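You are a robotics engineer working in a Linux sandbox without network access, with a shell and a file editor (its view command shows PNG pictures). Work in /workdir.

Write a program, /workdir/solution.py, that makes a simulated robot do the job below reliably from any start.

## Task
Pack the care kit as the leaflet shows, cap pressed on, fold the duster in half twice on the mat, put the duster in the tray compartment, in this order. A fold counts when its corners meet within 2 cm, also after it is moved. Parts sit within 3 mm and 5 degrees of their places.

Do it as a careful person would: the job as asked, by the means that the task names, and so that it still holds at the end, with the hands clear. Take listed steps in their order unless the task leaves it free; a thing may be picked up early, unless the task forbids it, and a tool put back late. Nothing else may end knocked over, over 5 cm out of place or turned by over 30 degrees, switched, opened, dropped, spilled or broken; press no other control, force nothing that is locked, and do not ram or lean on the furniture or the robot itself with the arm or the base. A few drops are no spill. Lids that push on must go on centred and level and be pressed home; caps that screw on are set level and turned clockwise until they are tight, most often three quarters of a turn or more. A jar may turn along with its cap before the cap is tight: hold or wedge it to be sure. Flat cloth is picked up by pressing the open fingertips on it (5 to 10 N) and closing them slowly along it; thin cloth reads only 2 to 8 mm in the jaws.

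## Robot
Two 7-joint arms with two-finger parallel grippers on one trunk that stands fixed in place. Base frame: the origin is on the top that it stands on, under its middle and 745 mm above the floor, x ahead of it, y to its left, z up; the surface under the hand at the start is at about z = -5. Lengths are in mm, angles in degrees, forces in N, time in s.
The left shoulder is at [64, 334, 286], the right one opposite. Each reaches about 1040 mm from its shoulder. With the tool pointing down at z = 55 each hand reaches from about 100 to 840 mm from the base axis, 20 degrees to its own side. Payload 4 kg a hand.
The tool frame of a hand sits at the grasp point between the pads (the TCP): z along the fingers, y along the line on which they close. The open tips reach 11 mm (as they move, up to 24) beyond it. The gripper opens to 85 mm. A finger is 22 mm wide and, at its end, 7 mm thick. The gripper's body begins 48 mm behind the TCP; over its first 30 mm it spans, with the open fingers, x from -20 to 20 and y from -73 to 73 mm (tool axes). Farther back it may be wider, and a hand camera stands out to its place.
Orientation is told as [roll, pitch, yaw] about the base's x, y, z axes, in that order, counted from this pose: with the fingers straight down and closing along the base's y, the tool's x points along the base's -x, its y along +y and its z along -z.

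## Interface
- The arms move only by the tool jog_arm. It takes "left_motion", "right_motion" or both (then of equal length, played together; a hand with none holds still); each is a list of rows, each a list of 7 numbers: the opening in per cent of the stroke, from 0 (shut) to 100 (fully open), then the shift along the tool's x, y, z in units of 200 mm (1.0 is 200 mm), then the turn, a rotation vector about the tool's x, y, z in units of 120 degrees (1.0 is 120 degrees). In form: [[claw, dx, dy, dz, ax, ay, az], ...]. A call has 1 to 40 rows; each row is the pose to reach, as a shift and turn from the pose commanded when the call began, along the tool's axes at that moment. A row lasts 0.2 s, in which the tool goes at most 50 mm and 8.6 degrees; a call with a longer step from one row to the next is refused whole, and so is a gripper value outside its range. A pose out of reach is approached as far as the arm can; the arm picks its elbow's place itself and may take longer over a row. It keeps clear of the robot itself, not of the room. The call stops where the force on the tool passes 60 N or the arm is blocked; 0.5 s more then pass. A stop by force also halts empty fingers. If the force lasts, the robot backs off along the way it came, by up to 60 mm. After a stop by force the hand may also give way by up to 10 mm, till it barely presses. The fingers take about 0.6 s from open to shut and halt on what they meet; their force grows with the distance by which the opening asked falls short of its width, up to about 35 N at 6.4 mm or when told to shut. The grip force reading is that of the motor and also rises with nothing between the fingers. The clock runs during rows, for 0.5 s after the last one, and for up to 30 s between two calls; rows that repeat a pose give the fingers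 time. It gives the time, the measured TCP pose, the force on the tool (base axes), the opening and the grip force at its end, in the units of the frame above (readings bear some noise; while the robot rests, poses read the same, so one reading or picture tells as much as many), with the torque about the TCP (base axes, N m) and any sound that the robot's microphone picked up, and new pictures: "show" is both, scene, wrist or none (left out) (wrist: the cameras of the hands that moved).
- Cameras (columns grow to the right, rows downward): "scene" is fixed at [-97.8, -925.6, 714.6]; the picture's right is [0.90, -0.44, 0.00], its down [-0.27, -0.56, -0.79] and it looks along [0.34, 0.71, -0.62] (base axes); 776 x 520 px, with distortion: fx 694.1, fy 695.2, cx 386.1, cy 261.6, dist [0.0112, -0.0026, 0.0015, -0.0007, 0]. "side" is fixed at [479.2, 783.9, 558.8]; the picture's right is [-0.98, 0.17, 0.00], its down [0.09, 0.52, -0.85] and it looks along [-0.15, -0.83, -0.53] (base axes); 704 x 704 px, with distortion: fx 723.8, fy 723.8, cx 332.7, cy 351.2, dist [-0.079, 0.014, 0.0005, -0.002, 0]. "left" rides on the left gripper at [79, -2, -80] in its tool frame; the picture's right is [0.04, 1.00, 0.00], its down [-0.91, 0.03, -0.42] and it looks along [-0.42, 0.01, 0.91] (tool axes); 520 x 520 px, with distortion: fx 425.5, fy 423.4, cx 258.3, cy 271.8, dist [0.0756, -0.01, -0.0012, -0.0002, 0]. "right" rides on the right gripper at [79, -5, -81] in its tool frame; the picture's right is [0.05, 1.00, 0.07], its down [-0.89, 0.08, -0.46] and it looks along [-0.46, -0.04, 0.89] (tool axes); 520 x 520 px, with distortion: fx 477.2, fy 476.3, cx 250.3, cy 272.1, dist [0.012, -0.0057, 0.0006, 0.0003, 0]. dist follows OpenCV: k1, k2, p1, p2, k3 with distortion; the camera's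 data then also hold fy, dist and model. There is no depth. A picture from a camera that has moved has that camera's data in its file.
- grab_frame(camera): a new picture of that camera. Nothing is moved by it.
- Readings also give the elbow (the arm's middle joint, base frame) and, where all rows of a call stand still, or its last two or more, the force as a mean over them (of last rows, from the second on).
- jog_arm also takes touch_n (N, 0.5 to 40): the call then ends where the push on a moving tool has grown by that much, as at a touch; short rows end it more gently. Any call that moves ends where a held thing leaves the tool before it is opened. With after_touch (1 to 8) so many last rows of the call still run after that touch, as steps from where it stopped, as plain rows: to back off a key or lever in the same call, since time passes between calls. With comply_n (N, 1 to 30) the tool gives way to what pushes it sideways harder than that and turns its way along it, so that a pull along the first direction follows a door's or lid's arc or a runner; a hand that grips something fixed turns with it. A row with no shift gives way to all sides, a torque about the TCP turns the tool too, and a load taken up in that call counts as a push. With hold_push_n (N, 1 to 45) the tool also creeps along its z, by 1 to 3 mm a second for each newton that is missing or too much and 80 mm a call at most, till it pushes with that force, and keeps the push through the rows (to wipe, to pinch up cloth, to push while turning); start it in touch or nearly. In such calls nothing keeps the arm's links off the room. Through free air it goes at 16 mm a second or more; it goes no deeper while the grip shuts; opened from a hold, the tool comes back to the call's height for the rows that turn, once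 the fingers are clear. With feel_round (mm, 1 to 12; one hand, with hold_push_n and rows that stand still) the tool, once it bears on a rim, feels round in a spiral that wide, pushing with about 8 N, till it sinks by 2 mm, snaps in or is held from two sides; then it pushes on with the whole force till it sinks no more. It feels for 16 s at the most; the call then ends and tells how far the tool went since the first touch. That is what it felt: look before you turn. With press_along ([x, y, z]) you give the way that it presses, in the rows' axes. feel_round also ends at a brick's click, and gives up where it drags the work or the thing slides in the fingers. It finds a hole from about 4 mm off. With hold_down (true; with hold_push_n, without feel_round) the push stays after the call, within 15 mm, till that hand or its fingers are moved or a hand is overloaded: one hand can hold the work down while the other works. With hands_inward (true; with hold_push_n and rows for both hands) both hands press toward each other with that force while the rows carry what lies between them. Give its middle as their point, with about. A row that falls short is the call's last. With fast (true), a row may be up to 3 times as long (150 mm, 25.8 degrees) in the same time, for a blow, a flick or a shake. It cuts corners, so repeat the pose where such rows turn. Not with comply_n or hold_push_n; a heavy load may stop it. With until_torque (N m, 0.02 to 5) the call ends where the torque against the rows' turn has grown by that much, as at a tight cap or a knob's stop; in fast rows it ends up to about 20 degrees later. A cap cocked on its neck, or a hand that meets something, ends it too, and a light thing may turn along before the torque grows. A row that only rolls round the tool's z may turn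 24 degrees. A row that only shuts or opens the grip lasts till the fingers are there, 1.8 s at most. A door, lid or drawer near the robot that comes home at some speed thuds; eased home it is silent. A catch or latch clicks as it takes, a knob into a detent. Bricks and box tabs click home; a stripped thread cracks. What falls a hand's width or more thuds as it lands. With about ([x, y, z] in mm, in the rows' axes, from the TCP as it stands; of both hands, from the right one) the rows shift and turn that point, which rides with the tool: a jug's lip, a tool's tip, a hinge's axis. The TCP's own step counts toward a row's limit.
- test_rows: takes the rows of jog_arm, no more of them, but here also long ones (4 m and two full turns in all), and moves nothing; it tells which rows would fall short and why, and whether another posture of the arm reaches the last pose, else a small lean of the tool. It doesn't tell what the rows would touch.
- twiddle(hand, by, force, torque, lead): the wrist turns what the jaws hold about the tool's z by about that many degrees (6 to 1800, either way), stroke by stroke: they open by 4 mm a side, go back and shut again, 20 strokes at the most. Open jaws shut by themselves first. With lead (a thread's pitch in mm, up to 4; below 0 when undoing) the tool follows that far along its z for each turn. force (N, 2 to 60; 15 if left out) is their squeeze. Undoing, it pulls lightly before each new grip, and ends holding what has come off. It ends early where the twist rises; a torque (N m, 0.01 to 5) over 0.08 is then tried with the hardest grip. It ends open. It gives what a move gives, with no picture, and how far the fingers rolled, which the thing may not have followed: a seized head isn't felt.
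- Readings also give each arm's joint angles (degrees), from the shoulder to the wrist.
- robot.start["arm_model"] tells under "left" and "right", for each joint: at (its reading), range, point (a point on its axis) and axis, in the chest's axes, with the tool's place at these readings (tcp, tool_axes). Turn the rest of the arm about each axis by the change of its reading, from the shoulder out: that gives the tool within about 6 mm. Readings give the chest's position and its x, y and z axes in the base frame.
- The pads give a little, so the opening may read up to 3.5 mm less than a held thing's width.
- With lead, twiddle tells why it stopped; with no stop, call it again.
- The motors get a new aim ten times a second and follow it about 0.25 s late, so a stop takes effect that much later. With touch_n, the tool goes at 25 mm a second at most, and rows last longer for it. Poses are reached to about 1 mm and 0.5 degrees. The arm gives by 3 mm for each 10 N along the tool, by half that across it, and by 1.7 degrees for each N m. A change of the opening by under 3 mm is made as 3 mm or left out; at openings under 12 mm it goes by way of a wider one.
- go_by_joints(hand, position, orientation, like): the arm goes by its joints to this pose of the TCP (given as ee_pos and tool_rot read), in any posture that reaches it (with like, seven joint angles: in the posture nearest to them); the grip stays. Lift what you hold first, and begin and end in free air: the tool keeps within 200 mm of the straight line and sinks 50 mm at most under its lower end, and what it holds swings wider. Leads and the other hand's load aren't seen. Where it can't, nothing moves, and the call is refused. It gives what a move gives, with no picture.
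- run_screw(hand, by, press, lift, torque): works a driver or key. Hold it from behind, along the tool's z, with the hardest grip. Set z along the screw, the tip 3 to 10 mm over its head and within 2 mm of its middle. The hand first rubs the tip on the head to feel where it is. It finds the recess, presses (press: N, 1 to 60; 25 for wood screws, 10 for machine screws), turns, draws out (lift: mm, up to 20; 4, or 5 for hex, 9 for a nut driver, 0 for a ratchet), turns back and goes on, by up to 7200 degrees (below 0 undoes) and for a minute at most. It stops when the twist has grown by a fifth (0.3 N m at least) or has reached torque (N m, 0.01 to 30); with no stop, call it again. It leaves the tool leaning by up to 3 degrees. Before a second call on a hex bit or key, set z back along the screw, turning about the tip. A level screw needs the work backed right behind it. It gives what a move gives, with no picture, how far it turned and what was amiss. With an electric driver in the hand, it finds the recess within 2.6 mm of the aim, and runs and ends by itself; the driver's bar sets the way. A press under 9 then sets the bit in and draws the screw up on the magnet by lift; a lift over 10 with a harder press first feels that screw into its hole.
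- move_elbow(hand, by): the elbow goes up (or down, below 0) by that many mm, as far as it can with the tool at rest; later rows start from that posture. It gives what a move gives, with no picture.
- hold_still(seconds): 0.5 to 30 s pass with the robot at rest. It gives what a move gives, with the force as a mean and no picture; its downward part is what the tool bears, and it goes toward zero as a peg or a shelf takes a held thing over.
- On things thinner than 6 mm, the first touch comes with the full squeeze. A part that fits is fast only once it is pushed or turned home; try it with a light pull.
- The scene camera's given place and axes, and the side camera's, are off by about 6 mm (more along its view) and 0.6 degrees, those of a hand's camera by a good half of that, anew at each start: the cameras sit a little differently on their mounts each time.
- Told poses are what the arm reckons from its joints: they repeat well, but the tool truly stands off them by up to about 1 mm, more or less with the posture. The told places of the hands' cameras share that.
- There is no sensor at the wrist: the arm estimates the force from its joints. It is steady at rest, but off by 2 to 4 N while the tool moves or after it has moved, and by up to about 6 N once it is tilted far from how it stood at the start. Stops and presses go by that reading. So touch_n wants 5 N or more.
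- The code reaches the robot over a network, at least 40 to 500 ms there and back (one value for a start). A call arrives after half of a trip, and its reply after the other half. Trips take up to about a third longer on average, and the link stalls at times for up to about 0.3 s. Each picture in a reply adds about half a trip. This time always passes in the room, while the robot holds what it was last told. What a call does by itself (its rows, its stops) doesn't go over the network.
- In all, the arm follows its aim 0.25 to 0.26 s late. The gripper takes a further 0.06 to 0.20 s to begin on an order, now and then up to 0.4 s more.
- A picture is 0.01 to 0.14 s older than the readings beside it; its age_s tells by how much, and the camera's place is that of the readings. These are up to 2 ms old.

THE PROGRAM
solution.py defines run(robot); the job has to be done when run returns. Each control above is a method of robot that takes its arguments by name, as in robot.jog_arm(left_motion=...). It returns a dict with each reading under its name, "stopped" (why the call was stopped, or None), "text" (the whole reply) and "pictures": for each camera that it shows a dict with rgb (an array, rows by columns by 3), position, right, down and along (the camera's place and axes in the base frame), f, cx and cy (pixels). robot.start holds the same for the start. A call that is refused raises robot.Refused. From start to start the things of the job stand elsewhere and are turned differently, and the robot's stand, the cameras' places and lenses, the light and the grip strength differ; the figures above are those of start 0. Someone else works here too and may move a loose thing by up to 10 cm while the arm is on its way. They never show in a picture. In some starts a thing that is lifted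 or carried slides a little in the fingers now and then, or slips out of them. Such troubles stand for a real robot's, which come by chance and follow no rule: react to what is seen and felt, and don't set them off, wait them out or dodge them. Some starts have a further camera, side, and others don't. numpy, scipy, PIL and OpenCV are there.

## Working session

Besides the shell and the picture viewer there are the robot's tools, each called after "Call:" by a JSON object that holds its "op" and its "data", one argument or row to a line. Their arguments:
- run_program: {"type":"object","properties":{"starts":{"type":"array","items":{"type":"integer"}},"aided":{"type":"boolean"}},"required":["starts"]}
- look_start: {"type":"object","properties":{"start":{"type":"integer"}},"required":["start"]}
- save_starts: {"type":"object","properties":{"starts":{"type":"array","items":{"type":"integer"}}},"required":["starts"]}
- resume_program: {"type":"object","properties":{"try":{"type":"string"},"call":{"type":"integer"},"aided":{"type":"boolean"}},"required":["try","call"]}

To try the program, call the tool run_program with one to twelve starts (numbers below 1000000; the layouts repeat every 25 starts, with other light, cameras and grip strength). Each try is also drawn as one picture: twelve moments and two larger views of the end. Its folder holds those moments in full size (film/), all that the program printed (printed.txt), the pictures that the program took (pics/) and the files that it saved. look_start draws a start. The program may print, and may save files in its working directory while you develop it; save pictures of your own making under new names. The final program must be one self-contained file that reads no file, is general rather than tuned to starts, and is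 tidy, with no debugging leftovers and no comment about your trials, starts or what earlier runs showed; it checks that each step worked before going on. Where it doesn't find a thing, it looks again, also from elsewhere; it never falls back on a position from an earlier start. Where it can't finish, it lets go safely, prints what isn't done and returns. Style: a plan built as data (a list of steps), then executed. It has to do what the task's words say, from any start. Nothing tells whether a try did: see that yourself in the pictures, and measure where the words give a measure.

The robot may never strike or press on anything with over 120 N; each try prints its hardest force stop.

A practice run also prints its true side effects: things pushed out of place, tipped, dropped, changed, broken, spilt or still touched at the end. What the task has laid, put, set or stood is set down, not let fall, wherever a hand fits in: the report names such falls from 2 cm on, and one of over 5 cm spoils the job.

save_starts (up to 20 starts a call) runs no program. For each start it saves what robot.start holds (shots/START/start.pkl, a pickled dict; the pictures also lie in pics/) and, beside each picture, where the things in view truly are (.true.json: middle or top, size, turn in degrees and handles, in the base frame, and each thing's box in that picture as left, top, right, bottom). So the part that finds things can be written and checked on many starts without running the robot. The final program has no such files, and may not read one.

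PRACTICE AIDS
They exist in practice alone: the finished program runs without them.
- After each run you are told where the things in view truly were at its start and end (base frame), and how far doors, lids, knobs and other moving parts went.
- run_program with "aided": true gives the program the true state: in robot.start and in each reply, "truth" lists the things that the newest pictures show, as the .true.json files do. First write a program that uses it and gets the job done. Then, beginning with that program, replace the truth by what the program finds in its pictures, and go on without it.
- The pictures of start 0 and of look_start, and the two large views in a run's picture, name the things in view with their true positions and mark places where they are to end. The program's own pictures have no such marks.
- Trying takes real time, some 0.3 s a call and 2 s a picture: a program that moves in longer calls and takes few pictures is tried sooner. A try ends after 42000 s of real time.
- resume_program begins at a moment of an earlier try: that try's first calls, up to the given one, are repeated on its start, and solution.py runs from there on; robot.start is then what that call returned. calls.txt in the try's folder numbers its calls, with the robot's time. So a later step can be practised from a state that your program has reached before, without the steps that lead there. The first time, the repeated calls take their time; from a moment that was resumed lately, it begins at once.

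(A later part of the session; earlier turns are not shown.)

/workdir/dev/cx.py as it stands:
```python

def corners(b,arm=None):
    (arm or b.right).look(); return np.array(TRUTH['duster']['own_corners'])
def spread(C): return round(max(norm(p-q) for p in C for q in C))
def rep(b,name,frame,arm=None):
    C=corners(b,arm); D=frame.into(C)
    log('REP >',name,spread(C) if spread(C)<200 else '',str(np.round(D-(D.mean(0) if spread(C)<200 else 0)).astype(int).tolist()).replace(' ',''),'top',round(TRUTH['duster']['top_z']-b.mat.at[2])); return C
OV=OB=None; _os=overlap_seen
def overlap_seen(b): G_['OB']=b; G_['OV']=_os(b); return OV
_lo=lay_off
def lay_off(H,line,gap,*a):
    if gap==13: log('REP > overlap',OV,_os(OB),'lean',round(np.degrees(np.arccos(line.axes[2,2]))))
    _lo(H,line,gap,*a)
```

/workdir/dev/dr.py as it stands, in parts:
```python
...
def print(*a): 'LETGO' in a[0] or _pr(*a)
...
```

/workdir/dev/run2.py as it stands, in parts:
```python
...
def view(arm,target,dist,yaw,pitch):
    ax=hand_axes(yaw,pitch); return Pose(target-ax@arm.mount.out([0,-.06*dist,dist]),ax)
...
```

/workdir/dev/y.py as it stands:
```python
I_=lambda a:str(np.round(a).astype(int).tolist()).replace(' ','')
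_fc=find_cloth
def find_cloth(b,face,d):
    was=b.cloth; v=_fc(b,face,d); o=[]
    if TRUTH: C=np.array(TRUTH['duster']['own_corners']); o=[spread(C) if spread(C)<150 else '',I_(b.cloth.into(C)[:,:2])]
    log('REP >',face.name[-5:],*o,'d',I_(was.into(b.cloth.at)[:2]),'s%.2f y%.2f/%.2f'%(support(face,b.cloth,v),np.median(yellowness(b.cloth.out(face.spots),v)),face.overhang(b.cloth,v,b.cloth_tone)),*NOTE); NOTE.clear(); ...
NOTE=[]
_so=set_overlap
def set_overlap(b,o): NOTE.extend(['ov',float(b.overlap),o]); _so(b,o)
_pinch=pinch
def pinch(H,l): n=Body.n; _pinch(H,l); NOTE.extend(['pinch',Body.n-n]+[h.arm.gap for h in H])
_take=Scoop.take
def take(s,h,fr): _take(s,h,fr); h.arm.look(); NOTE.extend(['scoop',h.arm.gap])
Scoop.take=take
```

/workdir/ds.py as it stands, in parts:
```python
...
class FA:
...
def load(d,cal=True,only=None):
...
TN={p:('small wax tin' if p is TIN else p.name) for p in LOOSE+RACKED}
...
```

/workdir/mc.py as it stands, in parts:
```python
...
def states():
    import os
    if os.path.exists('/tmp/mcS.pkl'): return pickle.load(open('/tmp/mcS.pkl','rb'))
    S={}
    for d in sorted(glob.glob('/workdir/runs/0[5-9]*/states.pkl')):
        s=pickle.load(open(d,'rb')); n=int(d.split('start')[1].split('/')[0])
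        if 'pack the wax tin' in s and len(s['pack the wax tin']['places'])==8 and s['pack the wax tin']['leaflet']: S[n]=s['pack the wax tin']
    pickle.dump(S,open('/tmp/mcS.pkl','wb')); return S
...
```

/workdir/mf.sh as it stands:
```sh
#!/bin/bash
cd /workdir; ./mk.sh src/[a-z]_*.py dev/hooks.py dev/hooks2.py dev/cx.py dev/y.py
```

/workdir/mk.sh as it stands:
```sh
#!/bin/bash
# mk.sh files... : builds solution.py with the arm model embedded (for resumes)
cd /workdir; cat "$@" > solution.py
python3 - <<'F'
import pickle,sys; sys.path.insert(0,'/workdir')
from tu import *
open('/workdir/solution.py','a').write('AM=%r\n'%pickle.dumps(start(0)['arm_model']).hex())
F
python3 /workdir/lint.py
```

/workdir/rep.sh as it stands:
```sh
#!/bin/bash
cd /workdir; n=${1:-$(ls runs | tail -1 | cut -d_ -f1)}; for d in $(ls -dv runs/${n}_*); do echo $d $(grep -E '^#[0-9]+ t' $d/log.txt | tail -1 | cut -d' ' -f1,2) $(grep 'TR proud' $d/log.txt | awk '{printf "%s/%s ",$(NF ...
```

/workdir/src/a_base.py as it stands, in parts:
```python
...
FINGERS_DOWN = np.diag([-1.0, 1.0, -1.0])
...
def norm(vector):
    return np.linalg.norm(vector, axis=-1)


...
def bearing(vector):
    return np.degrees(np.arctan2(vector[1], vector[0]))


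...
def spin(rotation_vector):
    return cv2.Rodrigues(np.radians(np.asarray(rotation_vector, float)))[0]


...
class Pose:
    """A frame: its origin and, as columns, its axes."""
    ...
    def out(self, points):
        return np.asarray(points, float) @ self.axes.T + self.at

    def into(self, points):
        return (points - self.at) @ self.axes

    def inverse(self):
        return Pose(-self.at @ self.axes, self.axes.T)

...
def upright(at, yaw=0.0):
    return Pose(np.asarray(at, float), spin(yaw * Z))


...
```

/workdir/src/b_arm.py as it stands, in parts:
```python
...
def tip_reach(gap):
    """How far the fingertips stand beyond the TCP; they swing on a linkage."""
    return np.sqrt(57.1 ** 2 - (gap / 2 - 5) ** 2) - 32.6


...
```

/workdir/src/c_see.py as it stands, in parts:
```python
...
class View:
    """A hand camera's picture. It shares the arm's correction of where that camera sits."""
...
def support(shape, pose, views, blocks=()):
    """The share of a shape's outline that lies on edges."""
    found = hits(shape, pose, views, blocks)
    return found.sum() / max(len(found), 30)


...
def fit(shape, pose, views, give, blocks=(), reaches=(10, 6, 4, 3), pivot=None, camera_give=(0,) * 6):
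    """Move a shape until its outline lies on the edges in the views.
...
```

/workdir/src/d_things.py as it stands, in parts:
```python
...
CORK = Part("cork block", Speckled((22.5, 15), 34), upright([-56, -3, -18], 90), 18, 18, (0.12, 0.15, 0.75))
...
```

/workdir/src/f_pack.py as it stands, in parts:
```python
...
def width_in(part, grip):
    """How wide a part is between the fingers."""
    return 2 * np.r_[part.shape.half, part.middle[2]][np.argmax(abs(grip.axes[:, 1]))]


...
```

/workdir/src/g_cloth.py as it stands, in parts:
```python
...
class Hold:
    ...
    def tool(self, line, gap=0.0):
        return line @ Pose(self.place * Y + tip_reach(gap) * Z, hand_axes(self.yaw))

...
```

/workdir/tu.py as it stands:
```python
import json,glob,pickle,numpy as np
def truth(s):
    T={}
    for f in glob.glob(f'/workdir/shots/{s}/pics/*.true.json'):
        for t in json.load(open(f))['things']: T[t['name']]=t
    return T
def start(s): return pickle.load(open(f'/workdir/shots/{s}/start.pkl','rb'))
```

```bash
cd /workdir && ./mf.sh
```

```text
(no output)
```

Call:
{"op": "run_program", "data": {
  "starts": [558,324,417,502,529,583],
  "aided": true
}}

```text
start 558: the program ran to its end; ended at 1147 s after 602 calls; force stops 0; side effects: none; picture: runs/128_start558/film.png
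truly, at the start (base frame, mm): small wax tin middle [415.0, -442.0, 8.0], turned 125.0 degrees; cork block middle [124.0, -414.0, 11.0], turned -153.0 degrees; oil bottle middle [373.0, -249.0, 36.0], turned -129.0 degrees; wax brush middle [315.0, -349.0, 43.0], turned -86.0 degrees; beech wax stick middle [365.0, -346.0, 28.0], turned -86.0 degrees; walnut wax stick middle [265.0, -352.0, 28.0], turned -86.0 degrees; white wax stick middle [414.0, -342.0, 28.0], turned -86.0 degrees; bottle cap middle [658.0, -276.0, 3.0], turned -31.0 degrees; duster middle [357.0, 227.0, -2.0], its own corners [[186.0, 318.0, -2.0], [261.0, 58.0, -2.0], [528.0, 135.0, -2.0], [453.0, 395.0, -2.0]], 99% lying open; mat top [352.0, 205.0, -3.0], turned -86.0 degrees; tray compartment top [445.0, -99.0, 0.0], turned -85.0 degrees; leaflet middle [659.0, 20.0, 127.0], turned -86.0 degrees; wooden tray middle [375.0, -105.0, 9.0], turned -85.0 degrees
truly, at the end (base frame, mm): small wax tin middle [305.0, -50.0, 24.0], turned -169.0 degrees; cork block middle [321.0, -112.0, 23.0], turned -85.0 degrees; oil bottle middle [322.0, -175.0, 42.0], turned -84.0 degrees; wax brush middle [240.0, -46.0, 45.0], turned -25.0 degrees; beech wax stick middle [244.0, -92.0, 30.0], turned -25.0 degrees; walnut wax stick middle [249.0, -138.0, 30.0], turned -36.0 degrees; white wax stick middle [252.0, -184.0, 30.0], turned -45.0 degrees; bottle cap middle [322.0, -175.0, 81.0], turned -8.0 degrees; duster middle [444.0, -90.0, 3.0], its own corners [[374.0, -29.0, 2.0], [375.0, -26.0, 2.0], [375.0, -26.0, 3.0], [378.0, -34.0, 1.0]], 27% lying open; mat top [352.0, 205.0, -3.0], turned -86.0 degrees; tray compartment top [446.0, -98.0, 0.0], turned -85.0 degrees

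start 324: the program ran to its end; ended at 1440 s after 723 calls; force stops 0; side effects: none; picture: runs/128_start324/film.png
truly, at the start (base frame, mm): small wax tin middle [454.0, -326.0, 6.0], turned -38.0 degrees; cork block middle [390.0, -493.0, 9.0], turned -175.0 degrees; oil bottle middle [381.0, -287.0, 34.0], turned 4.0 degrees; wax brush middle [269.0, -361.0, 41.0], turned -93.0 degrees; beech wax stick middle [319.0, -364.0, 26.0], turned -93.0 degrees; walnut wax stick middle [219.0, -358.0, 26.0], turned -93.0 degrees; white wax stick middle [369.0, -366.0, 26.0], turned -93.0 degrees; bottle cap middle [3.0, -241.0, 0.0], turned 21.0 degrees; duster middle [369.0, 156.0, -4.0], its own corners [[217.0, 274.0, -5.0], [245.0, 6.0, -5.0], [522.0, 35.0, -5.0], [493.0, 304.0, -5.0]], 99% lying open; mat top [372.0, 185.0, -5.0], turned -93.0 degrees; tray compartment top [433.0, -139.0, -2.0], turned -91.0 degrees; wooden tray middle [363.0, -137.0, 7.0], turned -91.0 degrees; leaflet middle [655.0, -35.0, 124.0], turned -93.0 degrees
truly, at the end (base frame, mm): small wax tin middle [298.0, -76.0, 22.0], turned 14.0 degrees; cork block middle [308.0, -139.0, 21.0], turned -91.0 degrees; oil bottle middle [302.0, -202.0, 40.0], turned 43.0 degrees; wax brush middle [235.0, -66.0, 43.0], turned -21.0 degrees; beech wax stick middle [234.0, -111.0, 28.0], turned -41.0 degrees; walnut wax stick middle [233.0, -157.0, 28.0], turned -31.0 degrees; white wax stick middle [232.0, -203.0, 28.0], turned -31.0 degrees; bottle cap middle [302.0, -202.0, 78.0], turned -76.0 degrees; duster middle [433.0, -131.0, 1.0], its own corners [[372.0, -60.0, -1.0], [373.0, -60.0, -1.0], [374.0, -60.0, 1.0], [371.0, -70.0, -2.0]], 26% lying open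; mat top [372.0, 185.0, -5.0], turned -93.0 degrees; tray compartment top [433.0, -139.0, -2.0], turned -91.0 degrees

start 417: the program ran to its end; ended at 1013 s after 506 calls; force stops 0; side effects: none; picture: runs/128_start417/film.png
truly, at the start (base frame, mm): small wax tin middle [362.0, -279.0, 13.0], turned -70.0 degrees; cork block middle [126.0, -159.0, 16.0], turned 98.0 degrees; oil bottle middle [475.0, -290.0, 41.0], turned -133.0 degrees; wax brush middle [374.0, -348.0, 48.0], turned -86.0 degrees; beech wax stick middle [274.0, -355.0, 33.0], turned -86.0 degrees; walnut wax stick middle [423.0, -345.0, 33.0], turned -86.0 degrees; white wax stick middle [324.0, -352.0, 33.0], turned -86.0 degrees; bottle cap middle [318.0, -412.0, 7.0], turned 109.0 degrees; duster middle [370.0, 222.0, 3.0], its own corners [[208.0, 327.0, 2.0], [260.0, 62.0, 2.0], [533.0, 115.0, 2.0], [480.0, 381.0, 2.0]], 99% lying open; mat top [361.0, 202.0, 2.0], turned -86.0 degrees; tray compartment top [451.0, -114.0, 5.0], turned -82.0 degrees; leaflet middle [662.0, 32.0, 131.0], turned -87.0 degrees; wooden tray middle [381.0, -124.0, 14.0], turned -82.0 degrees
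truly, at the end (base frame, mm): small wax tin middle [307.0, -74.0, 29.0], turned -80.0 degrees; cork block middle [326.0, -135.0, 28.0], turned 99.0 degrees; oil bottle middle [331.0, -199.0, 47.0], turned -85.0 degrees; wax brush middle [243.0, -75.0, 50.0], turned -22.0 degrees; beech wax stick middle [249.0, -120.0, 35.0], turned -32.0 degrees; walnut wax stick middle [257.0, -166.0, 35.0], turned -31.0 degrees; white wax stick middle [263.0, -212.0, 35.0], turned -52.0 degrees; bottle cap middle [331.0, -199.0, 85.0], turned -164.0 degrees; duster middle [449.0, -108.0, 8.0], its own corners [[376.0, -53.0, 6.0], [378.0, -46.0, 6.0], [378.0, -48.0, 7.0], [376.0, -57.0, 5.0]], 26% lying open; mat top [361.0, 202.0, 2.0], turned -86.0 degrees; tray compartment top [451.0, -114.0, 5.0], turned -82.0 degrees

start 502: the program ran to its end; ended at 1184 s after 577 calls; force stops 0; side effects: none; picture: runs/128_start502/film.png
truly, at the start (base frame, mm): small wax tin middle [345.0, -414.0, 9.0], turned 54.0 degrees; cork block middle [473.0, -327.0, 12.0], turned -104.0 degrees; oil bottle middle [171.0, -362.0, 37.0], turned 139.0 degrees; wax brush middle [299.0, -345.0, 44.0], turned -90.0 degrees; beech wax stick middle [349.0, -345.0, 29.0], turned -90.0 degrees; walnut wax stick middle [249.0, -345.0, 29.0], turned -90.0 degrees; white wax stick middle [399.0, -345.0, 29.0], turned -90.0 degrees; bottle cap middle [255.0, -433.0, 4.0], turned -122.0 degrees; duster middle [385.0, 226.0, 0.0], its own corners [[237.0, 350.0, -1.0], [257.0, 80.0, -1.0], [534.0, 101.0, -1.0], [514.0, 371.0, -1.0]], 99% lying open; mat top [374.0, 205.0, -2.0], turned -90.0 degrees; tray compartment top [446.0, -110.0, 1.0], turned -92.0 degrees;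 leaflet middle [660.0, 20.0, 128.0], turned -91.0 degrees; wooden tray middle [376.0, -107.0, 10.0], turned -92.0 degrees
truly, at the end (base frame, mm): small wax tin middle [313.0, -44.0, 25.0], turned 160.0 degrees; cork block middle [320.0, -107.0, 24.0], turned -92.0 degrees; oil bottle middle [314.0, -170.0, 43.0], turned -152.0 degrees; wax brush middle [249.0, -33.0, 46.0], turned -32.0 degrees; beech wax stick middle [247.0, -79.0, 31.0], turned -23.0 degrees; walnut wax stick middle [245.0, -124.0, 31.0], turned -32.0 degrees; white wax stick middle [243.0, -171.0, 31.0], turned -52.0 degrees; bottle cap middle [314.0, -170.0, 82.0], turned -74.0 degrees; duster middle [446.0, -103.0, 4.0], its own corners [[387.0, -31.0, 3.0], [385.0, -29.0, 4.0], [386.0, -30.0, 5.0], [389.0, -38.0, 2.0]], 27% lying open; mat top [374.0, 205.0, -2.0], turned -90.0 degrees; tray compartment top [446.0, -110.0, 1.0], turned -92.0 degrees

start 529: the program ran to its end; ended at 1039 s after 537 calls; force stops 0; side effects: none; picture: runs/128_start529/film.png
truly, at the start (base frame, mm): small wax tin middle [421.0, -529.0, 5.0], turned 125.0 degrees; cork block middle [170.0, -346.0, 8.0], turned 2.0 degrees; oil bottle middle [520.0, -363.0, 33.0], turned 131.0 degrees; wax brush middle [351.0, -398.0, 40.0], turned -86.0 degrees; beech wax stick middle [401.0, -395.0, 25.0], turned -86.0 degrees; walnut wax stick middle [301.0, -402.0, 25.0], turned -86.0 degrees; white wax stick middle [251.0, -405.0, 25.0], turned -86.0 degrees; bottle cap middle [361.0, -294.0, -1.0], turned -158.0 degrees; duster middle [326.0, 177.0, -5.0], its own corners [[166.0, 286.0, -6.0], [212.0, 20.0, -6.0], [486.0, 67.0, -6.0], [439.0, 334.0, -6.0]], 99% lying open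; mat top [338.0, 152.0, -6.0], turned -86.0 degrees; tray compartment top [425.0, -163.0, -3.0], turned -86.0 degrees; leaflet middle [636.0, -44.0, 123.0], turned -88.0 degrees; wooden tray middle [355.0, -167.0, 6.0], turned -86.0 degrees
truly, at the end (base frame, mm): small wax tin middle [284.0, -112.0, 21.0], turned -162.0 degrees; cork block middle [300.0, -174.0, 20.0], turned 94.0 degrees; oil bottle middle [300.0, -237.0, 39.0], turned -174.0 degrees; wax brush middle [220.0, -107.0, 42.0], turned -16.0 degrees; beech wax stick middle [224.0, -153.0, 27.0], turned -35.0 degrees; walnut wax stick middle [227.0, -199.0, 27.0], turned -26.0 degrees; white wax stick middle [230.0, -245.0, 27.0], turned -35.0 degrees; bottle cap middle [300.0, -237.0, 77.0], turned 128.0 degrees; duster middle [424.0, -158.0, 0.0], its own corners [[356.0, -94.0, -2.0], [357.0, -92.0, -1.0], [356.0, -93.0, -1.0], [356.0, -101.0, -3.0]], 27% lying open; mat top [338.0, 152.0, -6.0], turned -86.0 degrees; tray compartment top [425.0, -163.0, -3.0], turned -86.0 degrees

start 583: the program ran to its end; ended at 1172 s after 559 calls; force stops 0; side effects: none; picture: runs/128_start583/film.png
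truly, at the start (base frame, mm): small wax tin middle [415.0, -442.0, 8.0], turned 125.0 degrees; cork block middle [124.0, -414.0, 11.0], turned -153.0 degrees; oil bottle middle [373.0, -249.0, 36.0], turned -129.0 degrees; wax brush middle [315.0, -349.0, 43.0], turned -86.0 degrees; beech wax stick middle [365.0, -346.0, 28.0], turned -86.0 degrees; walnut wax stick middle [265.0, -352.0, 28.0], turned -86.0 degrees; white wax stick middle [414.0, -342.0, 28.0], turned -86.0 degrees; bottle cap middle [658.0, -276.0, 3.0], turned -31.0 degrees; duster middle [357.0, 227.0, -2.0], its own corners [[186.0, 318.0, -2.0], [261.0, 58.0, -2.0], [528.0, 135.0, -2.0], [453.0, 395.0, -2.0]], 99% lying open; mat top [352.0, 205.0, -3.0], turned -86.0 degrees; tray compartment top [445.0, -99.0, 0.0], turned -85.0 degrees; leaflet middle [659.0, 20.0, 127.0], turned -86.0 degrees; wooden tray middle [375.0, -105.0, 9.0], turned -85.0 degrees
truly, at the end (base frame, mm): small wax tin middle [305.0, -50.0, 24.0], turned -169.0 degrees; cork block middle [320.0, -113.0, 23.0], turned -85.0 degrees; oil bottle middle [321.0, -175.0, 42.0], turned -84.0 degrees; wax brush middle [240.0, -48.0, 45.0], turned -23.0 degrees; beech wax stick middle [244.0, -93.0, 30.0], turned -24.0 degrees; walnut wax stick middle [248.0, -138.0, 30.0], turned -35.0 degrees; white wax stick middle [251.0, -185.0, 30.0], turned -45.0 degrees; bottle cap middle [321.0, -175.0, 81.0], turned -6.0 degrees; duster middle [444.0, -94.0, 3.0], its own corners [[376.0, -35.0, 2.0], [374.0, -30.0, 3.0], [376.0, -31.0, 4.0], [376.0, -39.0, 1.0]], 26% lying open; mat top [352.0, 205.0, -3.0], turned -86.0 degrees; tray compartment top [445.0, -99.0, 0.0], turned -85.0 degrees
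```

```bash
cd /workdir && ./rep.sh 128 130 | grep -v '^> [^t]'; grep -h "thud.*held thing left" runs/128*/log.txt | cut -c1-70
```

```text
runs/128_start324 #723 t1440.0 0.5/0.0 -0.1/0.0 0.4/0.0 0.5/0.0 0.2/0.0 0.3/0.0 0.2/0.0 0.7/0.0
!! pack the bottle cap: the bottle cap did not go into its seat
> twice 6 [[-2,0],[1,1],[2,-4],[-1,-2]] d [1,1] s0.70 y0.92/0.00 scoop 2.0
> twice 11 [[-2,-2],[-1,-2],[0,-2],[-2,-12]] d [8,10] s0.62 y0.91/0.00 ov 0.5 19 scoop 2.8
runs/128_start417 #506 t1013.0 0.3/0.0 -0.2/0.0 -0.2/0.0 -0.1/0.0 -0.4/0.0 -0.5/0.0 0.1/0.0 0.4/0.0
> twice 13 [[-4,-10],[-1,-3],[4,-3],[-4,-13]] d [1,7] s0.71 y1.43/0.00 scoop 2.0
> twice 11 [[-3,-8],[-1,-2],[-1,-4],[-4,-12]] d [7,8] s0.60 y1.43/0.00 ov 5.4 19 scoop 3.3
runs/128_start502 #577 t1184.0 0.6/0.0 -0.0/0.0 0.5/0.0 1.7/2.0 0.5/0.0 0.4/0.0 0.4/0.0 0.6/0.0 0.7/0.0
!! pack the beech wax stick: the right arm was stopped: stopped in row 5 (right hand): the held thing left the tool; the comma
> twice 10 [[-4,-4],[-4,0],[3,-2],[2,-8]] d [4,4] s0.79 y0.93/0.00 scoop 2.1
> twice 10 [[3,-3],[1,-1],[2,-2],[6,-10]] d [4,10] s0.68 y0.94/0.00 ov 3.6 19 scoop 3.1
runs/128_start529 #537 t1039.1 0.6/0.0 0.1/0.0 0.3/0.0 1.9/1.0 0.5/0.0 0.3/0.0 0.2/0.0 0.1/0.0 0.5/0.0
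> twice 6 [[0,1],[2,0],[3,-3],[0,-2]] d [0,0] s0.72 y0.89/0.00 scoop 2.4
> twice 9 [[-1,-3],[1,-1],[0,-2],[-1,-10]] d [6,7] s0.63 y0.89/0.00 ov -0.6 19 scoop 2.7
runs/128_start558 #602 t1146.8 0.5/0.0 -0.0/0.0 -0.0/0.0 0.2/0.0 0.2/0.0 0.1/0.0 0.4/0.0 0.8/0.0
> twice 6 [[-1,0],[3,-3],[2,-5],[5,-3]] d [0,0] s0.76 y0.94/0.00 scoop 2.2
> twice 9 [[3,-3],[4,0],[4,0],[6,-8]] d [1,8] s0.41 y0.96/0.00 ov -0.1 19 scoop 4.8
runs/128_start583 #559 t1171.8 0.5/0.0 0.1/0.0 0.5/0.0 0.6/0.0 0.4/0.0 0.4/0.0 0.6/0.0 0.7/0.0
> twice 6 [[-2,-2],[-1,1],[3,-2],[-1,-5]] d [1,3] s0.78 y1.10/0.00 scoop 2.5
> twice 9 [[3,-6],[1,-1],[3,-2],[3,-10]] d [2,7] s0.52 y1.11/0.00 ov 1.4 19 scoop 3.1
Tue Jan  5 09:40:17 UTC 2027
```

```bash
cd /workdir && awk '/REP STEP pack the bottle cap/{f=1} /REP STEP pack the white/{f=0} f' runs/128_start324/log.txt | grep -E "TR (grip_seen|plan_tr|proud)|touch_n|REP|snap" | sed -e 's/"stopped in row.*/ST/' -e 's/ q \[[^]]*\]//' | cut -c1-150 | awk 'NR<22||NR>36'
```

```text
REP STEP pack the bottle cap #204
TR plan_transfer bottle cap 21.2 pitch -35 (0.4s)
#212 t439.2 jog r {'touch_n': 9} [-1.0, -234.4, 22.2] [0.0, -35.1, -59.7] F [-0.1, 0.5, 0.1] gap 37.2 0.0 
TR grip_seen bottle cap [0.1, -0.0, -0.0] [0.0, -2.6, -0.0] 79.0 [-0.3, 0.7, 0.3] tilt 3 0 (0.3s)
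TR grip_seen bottle cap [-0.0, -0.2, 6.7] [0.0, 0.1, 0.0] 43.0 [5.8, 3.1, 3.4] tilt 0 6 (0.2s)
TR grip_seen bottle cap [-0.0, -0.1, 7.0] [0.0, 0.0, 0.0] 37.0 [5.0, 2.4, 3.3] tilt 0 6 (0.2s)
#231 t490.9 jog r {'touch_n': 6} [308.1, -198.9, 108.8] [0.0, -32.5, -151.4] F [-0.4, 1.2, 1.3] gap 22.4 31.0 [ST
#236 t497.6 jog r {'touch_n': 6} [308.9, -198.5, 108.7] [0.0, -32.5, -151.3] F [-0.1, 2.1, -0.2] gap 22.4 32.0 [ST
#241 t504.3 jog r {'touch_n': 6} [306.5, -199.4, 108.8] [0.0, -32.5, -150.9] F [-0.1, 0.4, 0.8] gap 22.4 31.0 [ST
#246 t511.1 jog r {'touch_n': 6} [307.6, -198.5, 108.8] [0.0, -32.5, -151.4] F [-0.3, 0.2, 0.1] gap 22.4 31.8 [ST
#251 t517.7 jog r {'touch_n': 6} [308.4, -200.7, 109.3] [0.1, -32.8, -151.2] F [-1.5, 0.9, -0.4] gap 22.4 32.0 [ST
#256 t524.8 jog r {'touch_n': 6} [310.5, -197.6, 108.5] [0.1, -32.7, -151.2] F [-2.2, 2.5, 0.0] gap 22.4 31.2 [ST
#261 t531.4 jog r {'touch_n': 6} [305.3, -199.8, 108.6] [0.1, -32.8, -151.2] F [-0.9, 2.9, -0.6] gap 22.4 31.6 [ST
TR grip_seen bottle cap [-0.0, -0.2, -0.0] [0.0, 0.0, 0.0] 50.0 [5.5, 3.4, 3.9] tilt 0 5 (0.2s)
#271 t544.0 jog r {'touch_n': 6} [307.9, -199.1, 108.7] [0.1, -32.8, -151.2] F [0.1, 1.4, 2.0] gap 22.4 31.4 [ST
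#275 t549.5 jog r {'touch_n': 6} [309.0, -198.8, 108.8] [0.3, -32.5, -151.6] F [0.0, 0.5, 1.9] gap 22.4 30.8 [ST
#280 t556.3 jog r {'touch_n': 6} [306.5, -199.4, 108.8] [0.2, -32.4, -151.2] F [0.1, -0.3, 2.2] gap 22.4 31.7 [ST
#285 t563.1 jog r {'touch_n': 6} [307.2, -198.3, 108.8] [-0.3, -32.7, -151.0] F [-1.1, 0.5, 1.2] gap 22.4 31.3 [ST
#290 t570.0 jog r {'touch_n': 6} [308.3, -200.0, 108.8] [-0.2, -32.7, -151.1] F [0.3, 0.5, 1.0] gap 22.4 31.9 [ST
#295 t576.7 jog r {'touch_n': 6} [310.4, -198.3, 108.9] [0.3, -32.5, -151.3] F [0.1, 0.0, -0.2] gap 22.4 31.4 [ST
#298 t580.9 jog r {'touch_n': 6} [305.5, -200.8, 108.8] [0.4, -32.5, -151.8] F [-0.6, 0.0, -0.3] gap 22.4 31.8 [ST
#375 t684.7 jog r {'touch_n': 6} [309.6, -201.9, 109.1] [-0.1, -32.5, -151.5] F [-0.3, 0.8, 1.0] gap 22.4 31.2 [ST
#380 t691.6 jog r {'touch_n': 6} [307.9, -197.1, 108.8] [-0.1, -32.4, -150.9] F [-0.3, 0.7, 1.0] gap 22.4 32.2 [ST
#385 t698.2 jog r {'touch_n': 6} [309.8, -200.2, 109.0] [-0.1, -32.4, -150.9] F [-0.9, 0.0, 0.8] gap 22.4 31.1 [ST
#391 t734.4 jog r {'touch_n': 6} [-0.9, -234.3, 18.9] [-0.1, -35.3, -60.0] F [-1.4, 1.3, -0.4] gap 22.4 31.6 [ST
REP !! pack the bottle cap: the bottle cap did not go into its seat
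TR plan_transfer bottle cap 21.4 pitch -35 (0.4s)
#422 t794.1 jog r {'touch_n': 9} [1.3, -238.6, 21.7] [0.1, -35.1, -60.0] F [-0.3, 1.3, -0.2] gap 37.2 0.0 
TR grip_seen bottle cap [1.8, -0.2, -0.7] [-0.0, -2.6, -0.0] 72.0 [-0.2, -0.4, -0.9] tilt 3 0 (0.3s)
TR grip_seen bottle cap [0.1, 0.1, 0.5] [0.0, -0.1, 0.0] 84.0 [-0.9, -0.5, -0.5] tilt 0 2 (0.2s)
#440 t844.5 jog r {'touch_n': 6} [309.8, -198.7, 112.6] [-0.2, -32.2, -150.9] F [-1.4, 1.5, -0.3] gap 22.4 32.2 [ST
#445 t851.1 jog r {'touch_n': 6} [310.0, -197.0, 112.8] [0.2, -32.1, -151.5] F [-0.4, 1.3, 0.0] gap 22.4 32.3 [ST
#450 t859.4 jog r {'touch_n': 6} [308.0, -199.0, 102.0] [0.2, -32.1, -151.5] F [-0.6, 1.2, 1.8] gap 22.4 32.0 [ST
#454 t865.1 jog r  [308.8, -198.9, 100.0] [-0.3, -32.4, -151.3] F [-1.5, 1.9, 19.7] gap 22.4 31.9 ['heard: snap']
TR proud_by bottle cap 0.5 0.0 (0.2s)
```

```bash
cd /workdir && cat ds.py; sed -n '/^def fit/,/^def best_fit/p' src/c_see.py; grep -l grip_seen t[0-9]*.py
```

```text
import sys,pickle,glob,time; sys.path.insert(0,'/workdir')
for f in sorted(glob.glob('/workdir/src/[a-z]_*.py')): exec(compile(open(f).read(),f,'exec'))
np.set_printoptions(precision=2,suppress=True,linewidth=170)
class FA:
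    def __init__(s): s.camera_error=upright(np.zeros(3)); s.name='right'
RUNS=sorted(glob.glob('/workdir/runs/032_*'),key=lambda d:int(d.split('start')[1]))
def load(d,cal=True,only=None):
    a=FA(); o=[]; T={}
    if cal: a.camera_error=Pose(*pickle.load(open(d+'/cal.pkl','rb'))['cam'])
    for e in pickle.load(open(d+'/data.pkl','rb')):
        T={**T,**{t['name']:t for t in e['truth'] or []}}
        if e['hand']!='right' or (only and not e['tag'].startswith(only)): continue
        r=e['reply']; a.pose=Pose(np.array(r['right_ee_pos']),Rotation.from_euler('xyz',r['right_tool_rot'],degrees=True).as_matrix()@FINGERS_DOWN); a.gap=r['right_finger_gap']
        v=View(a,{**e['pic'],'rgb':cv2.imdecode(e['pic']['rgb'],1)}); v.tag=e['tag']; v.T=T; v.e=e; o.append(v)
    return o
def ttray(T): t=T['wooden tray']; return upright([*t['centre'][:2],t['foot_top_z'][1]],t['yaw']+90)
def tpose(T,n): t=T[n]; return upright([*t['centre'][:2],t['foot_top_z'][0]],t['yaw'])
def draw(v,items,size=None,crop=None,blocks=(),text=''):
    im=v.rgb[...,::-1].copy(); k=1; o=np.zeros(2)
    if crop is not None:
        c=v.project(crop[0]); r=crop[1]*v.focal[0]/norm(v.camera.at-crop[0]); k=size/2/r; o=c-r
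    elif size: k=size/520
    size=size or 520
    im=cv2.warpAffine(im,np.array([[k,0,-k*o[0]],[0,k,-k*o[1]]]),(size,size),flags=cv2.INTER_CUBIC); im=np.clip(im*min(2,230/max(1,np.percentile(im,99))),0,255).astype(np.uint8)
    for j,(shape,pose) in enumerate(items):
        P=shape.outline(pose.into(v.camera.at))[0]; P=pose.out(P); P=P[v.sees(P,blocks)]
        for p in (v.project(P)-o)*k: cv2.circle(im,tuple((p*8).astype(int)),8,[(255,0,255),(0,255,0),(255,255,0),(0,0,255)][j%4],-1,cv2.LINE_AA,3)
    cv2.putText(im,text,(2,12),0,.42,(0,0,255),1); return im
def save(o,cols):
    o=list(o)
    while len(o)%cols: o.append(o[0]*0)
    cv2.imwrite('/workdir/v/m.png',np.vstack([np.hstack(o[i:i+cols]) for i in range(0,len(o),cols)]))
TN={p:('small wax tin' if p is TIN else p.name) for p in LOOSE+RACKED}
from tu import truth
def fbench(d):
    b=Bench.__new__(Bench); b.body=Body.__new__(Body); b.body.left=b.left=FA(); b.body.right=b.right=FA()
    b.left.shoulder=np.array([60,330,286.]); b.right.shoulder=np.array([60,-330,286.])
    b.tray=Pose(*pickle.load(open(d+'/cal.pkl','rb'))['tray']); b.mat=b.rack=b.leaflet=None; b.places={}; b.packed=[]
    return b
def runs(*ns): return [d for n in ns for d in sorted(glob.glob('/workdir/runs/%03d_*'%n),key=lambda d:int(d.split('start')[1]))]
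def load2(d,pat=''):
    import re; o=[]; T={}
    for e in pickle.load(open(d+'/data.pkl','rb')):
        T={**T,**{t['name']:t for t in e['truth'] or []}}
        if not re.search(pat,e['tag']): continue
        a=FA(); h=a.name=e['hand']; a.camera_error=Pose(*e['cam']); r=e['reply']
        a.pose=Pose(np.array(r[h+'_ee_pos']),Rotation.from_euler('xyz',r[h+'_tool_rot'],degrees=True).as_matrix()@FINGERS_DOWN); a.gap=r[h+'_finger_gap']
        v=View(a,{**e['pic'],'rgb':cv2.imdecode(e['pic']['rgb'],1)}); v.tag=e['tag']; v.T=T; v.n=e['n']; v.e=e; o.append(v)
    return o
def step_at(d,n):
    S=pickle.load(open(d+'/states.pkl','rb')); k=[k for k in S if S[k]['n']<n][-1]; return k,S[k]
def sbench(s):
    b=Bench.__new__(Bench); b.body=Body.__new__(Body); b.body.left=b.left=FA(); b.body.right=b.right=FA()
    b.left.shoulder=np.array([60,330,286.]); b.right.shoulder=np.array([60,-330,286.]); N={p.name:p for p in TN}
    for k in('tray','mat','rack','leaflet'): setattr(b,k,s[k] and Pose(*s[k]))
    b.places={N[k]:Pose(*v) for k,v in s['places'].items()}; b.packed=[N[k] for k in s['packed']]; b.last_near={}; return b
def fit(shape, pose, views, give, blocks=(), reaches=(10, 6, 4, 3), pivot=None, camera_give=(0,) * 6):
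    """Move a shape until its outline lies on the edges in the views.

    The gives tell how far it, and the camera on the hand, may shift along and turn about their axes.
    It turns about its middle, or else about the pivot.
    """
    pivot = upright(shape.height / 2 * Z if pivot is None else pivot)
    scale = np.r_[give, camera_give].astype(float)
    if not views:
        return pose
    loose, arm = scale > 0, views[0].arm
    camera_error, amounts = arm.camera_error, np.zeros(loose.sum())

    def placed(amounts):
        change = np.zeros(12)
        change[loose] = amounts * scale[loose]
        arm.camera_error = camera_error @ Pose(change[6:9], spin(change[9:]))
        return pose @ pivot @ Pose(change[:3], spin(change[3:6])) @ pivot.inverse()

    def misses(amounts, targets):
        now = placed(amounts)
        return np.concatenate([[]] + [(view.project(now.out(points)) * across).sum(1) - marks
                                      for view, points, across, marks in targets])

    for reach in reaches:
        now, targets, sureness = placed(amounts), [], []
        for view in views:
            points, across, offsets, weights = view.match(shape, now, reach, blocks)
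            targets.append((view, points, across, (view.project(now.out(points)) * across).sum(1) + offsets))
            sureness = np.r_[sureness, weights]
        first = misses(amounts, targets)
        slopes = np.array([(misses(amounts + step, targets) - first) / 0.01 for step in 0.01 * np.eye(len(amounts))])
        change = 0 * amounts
        for tolerance in reach * np.array([1, 0.5, 0.3, 0.2, 0.2, 0.2]):
            weighted = slopes * sureness ** 2 / (1 + ((first + change @ slopes) / tolerance) ** 2)
            change = -np.linalg.solve(weighted @ slopes.T + np.eye(len(amounts)), weighted @ first + amounts)
        amounts = amounts + change
    return placed(amounts)


def best_fit(shape, guesses, views, give, blocks=(), reaches=(6, 4, 3)):
t19.py
```

```bash
cd /workdir && cat > t73.py <<'F'
# true slides in the tool frame between approach/pick and later looks
from ds import *
H=[]
for d in sorted(glob.glob('runs/*/states.pkl')):
    d=d[:-11]
    try: D=pickle.load(open(d+'/data.pkl','rb')); S=pickle.load(open(d+'/states.pkl','rb'))
    except Exception: continue
    first=None
    for e in D:
        if 'approach' in e['tag']: first=None
        if not e['truth'] or not any(k in e['tag'] for k in('/pick','hover')): continue
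        k=[k for k in S if S[k]['n']<e['n']]
        if not k or not k[-1].startswith('pack the'): continue
        p=[p for p in TN if p.name==k[-1][9:]][0]; t=[t for t in e['truth'] if t['name']==TN[p]]
        if not t: continue
        r=e['reply']; tool=Pose(np.array(r['right_ee_pos']),Rotation.from_euler('xyz',r['right_tool_rot'],degrees=True).as_matrix()@FINGERS_DOWN)
        c=tool.into(np.array(t[0]['centre'])); lean=np.degrees(np.arctan2(tool.axes[2,0],-tool.axes[2,2]))
        if first is None: first=(c,tool,t[0]['tilt']); seen=0
        else:
            H.append((d,p.name,first[0],first[1].axes,first[2],e))
            if norm(c-first[0])>3 and not seen and norm(c)<80: seen=1; print(d[5:],p.name[:8],'lean %d'%lean,'slide',(c-first[0]).round().astype(int),'tilt',first[2],t[0]['tilt'])
pickle.dump(H,open('/tmp/H.pkl','wb')); print(len(H))
F
time python3 t73.py
```

```text
033_start21 cork blo lean -13 slide [2 0 3] tilt 0 1
034_start14 cork blo lean -31 slide [1 0 3] tilt 0 2
054_start27 wax tin lean 0 slide [0 1 6] tilt 0 1
065_start30 cork blo lean -5 slide [3 0 3] tilt 0 1
065_start33 wax tin lean 0 slide [ 0 -1  3] tilt 0 0
073_start45 wax brus lean 0 slide [1 0 3] tilt 1 1
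073_start48 cork blo lean 0 slide [-1  0  4] tilt 0 0
073_start48 oil bott lean -25 slide [1 0 4] tilt 0 0Traceback (most recent call last):
  File "/workdir/t73.py", line 11, in <module>
    if not e['truth'] or not any(k in e['tag'] for k in('/pick','hover')): continue
           ~^^^^^^^^^
KeyError: 'truth'

real	0m10.487s
user	0m1.653s
sys	0m2.359s
```

```bash
cd /workdir && sed -i "s/if not e\['truth'\] or/if not e.get('truth') or/" t73.py && python3 t73.py | tail -n +9
```

```text
100_start12 wax tin lean 0 slide [ 1 -1  7] tilt 0 0
128_start324 bottle c lean -32 slide [-7  0  0] tilt 0 6
128_start417 bottle c lean -5 slide [ 0 -2 -3] tilt 0 1
128_start558 beech wa lean 0 slide [-1  0  3] tilt 0 1
128_start558 wax brus lean -5 slide [ 6 -1  3] tilt 0 7
708
```

```bash
cd /workdir && cat > t74.py <<'F'
from ds import *
import ds
cv2.setNumThreads(1)
H=pickle.load(open('/tmp/H.pkl','rb')); N={p.name:p for p in TN}
def grip_new(part, grip, view, blocks=()):
    tool, across = view.tool, grip.axes[:, 1]
    held = tool @ grip.inverse()
    pivot = grip.out((tip_reach(width_in(part, grip)) - 12) * Z)
    best, most = held, 0.3
    mishaps = ((False, 0, 0), (True, 0, 0), (True, -7, 0), (True, 7, 0), (True, 0, -6), (True, 0, 6))
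    for (askew, swing, aside), slide in product(mishaps, range(-9, 18, 3)):
        shift, turn, doubt = (1, 6, 0.22) if askew else (0.2, 0.3, 0)
        give = np.r_[np.where(abs(across) > 0.5, 0.4, shift) + 4 * abs(held.axes[2]), 0.15 + turn * abs(across)]
        guess = held @ Pose(0 * Z, spin(swing * across)) + (aside * np.cross(tool.axes[:, 1], Z) - slide * Z)
        pose = fit(part.shape, guess, [view], give, blocks, pivot=pivot)
        share = support(part.shape, pose, [view], blocks) - 0.005 * norm(pose.at - held.at) - doubt
        if share > most:
            best, most = pose, share
    return best.inverse() @ tool
def f(i):
    d,n,c,ax,tilt,e=H[i]; p=N[n]
    if tilt>2 or 'cam' not in e: return
    a=FA(); a.camera_error=Pose(*e['cam']); r=e['reply']
    a.pose=Pose(np.array(r['right_ee_pos']),Rotation.from_euler('xyz',r['right_tool_rot'],degrees=True).as_matrix()@FINGERS_DOWN); a.gap=r['right_finger_gap']
    v=View(a,{**e['pic'],'rgb':cv2.imdecode(e['pic']['rgb'],1)})
    T0=Pose(0*Z,ax); P0=upright(T0.out(c)-p.middle,bearing(ax[:,1])-90+90*(p is CORK and a.gap>38)); g=P0.inverse()@T0
    t=np.array([t for t in e['truth'] if t['name']==TN[p]][0]['centre'])
    return d[5:],n,*[(v.tool@h(p,g,v).inverse()).out(p.middle)-t for h in(grip_seen,grip_new)]
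from multiprocessing import Pool
R=[x for x in Pool(2).map(f,range(len(H)),8) if x]; print(len(R))
for x in R:
    if norm(x[2]-x[3])>.5 or norm(x[2][:2])>3: print(x)
F
time python3 t74.py
```

```text
666
('034_start10', 'bottle cap', array([-2.08, -1.34,  1.15]), array([-3.06, -2.09, -0.28]))
('034_start10', 'bottle cap', array([-1.34, -0.04,  1.04]), array([-2.18, -0.74, -0.25]))
('034_start10', 'walnut wax stick', array([-2.11, -2.77, -2.31]), array([-2.21, -2.9 , -2.48]))
('073_start63', 'wax tin', array([-0.69, -1.29,  0.34]), array([-0.9 , -1.54, -0.04]))
('073_start63', 'beech wax stick', array([-1.59, -3.75, -2.66]), array([-1.6 , -3.79, -2.71]))
('128_start324', 'bottle cap', array([4.98, 2.72, 2.67]), array([4.98, 2.72, 2.67]))
('128_start324', 'bottle cap', array([4.14, 2.1 , 2.48]), array([4.14, 2.1 , 2.48]))
('128_start324', 'bottle cap', array([4.6 , 2.9 , 3.13]), array([4.6 , 2.9 , 3.13]))
real	3m34.782s
user	6m58.597s
sys	0m2.133s
```

```bash
cd /workdir && cat src/[a-z]_*.py > solution.py; python3 lint.py x; cp -r src old/src_129; wc -l solution.py; grep -nE "open\(|pickle|truth|import " solution.py
```

```text
unused {'__doc__', 'run'}
long []
2008 solution.py
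6:from contextlib import suppress
7:from dataclasses import dataclass, replace
8:from functools import cached_property, lru_cache
9:from itertools import islice, permutations, product
11:import cv2
12:import numpy as np
13:from scipy.optimize import linear_sum_assignment
14:from scipy.spatial.transform import Rotation
```

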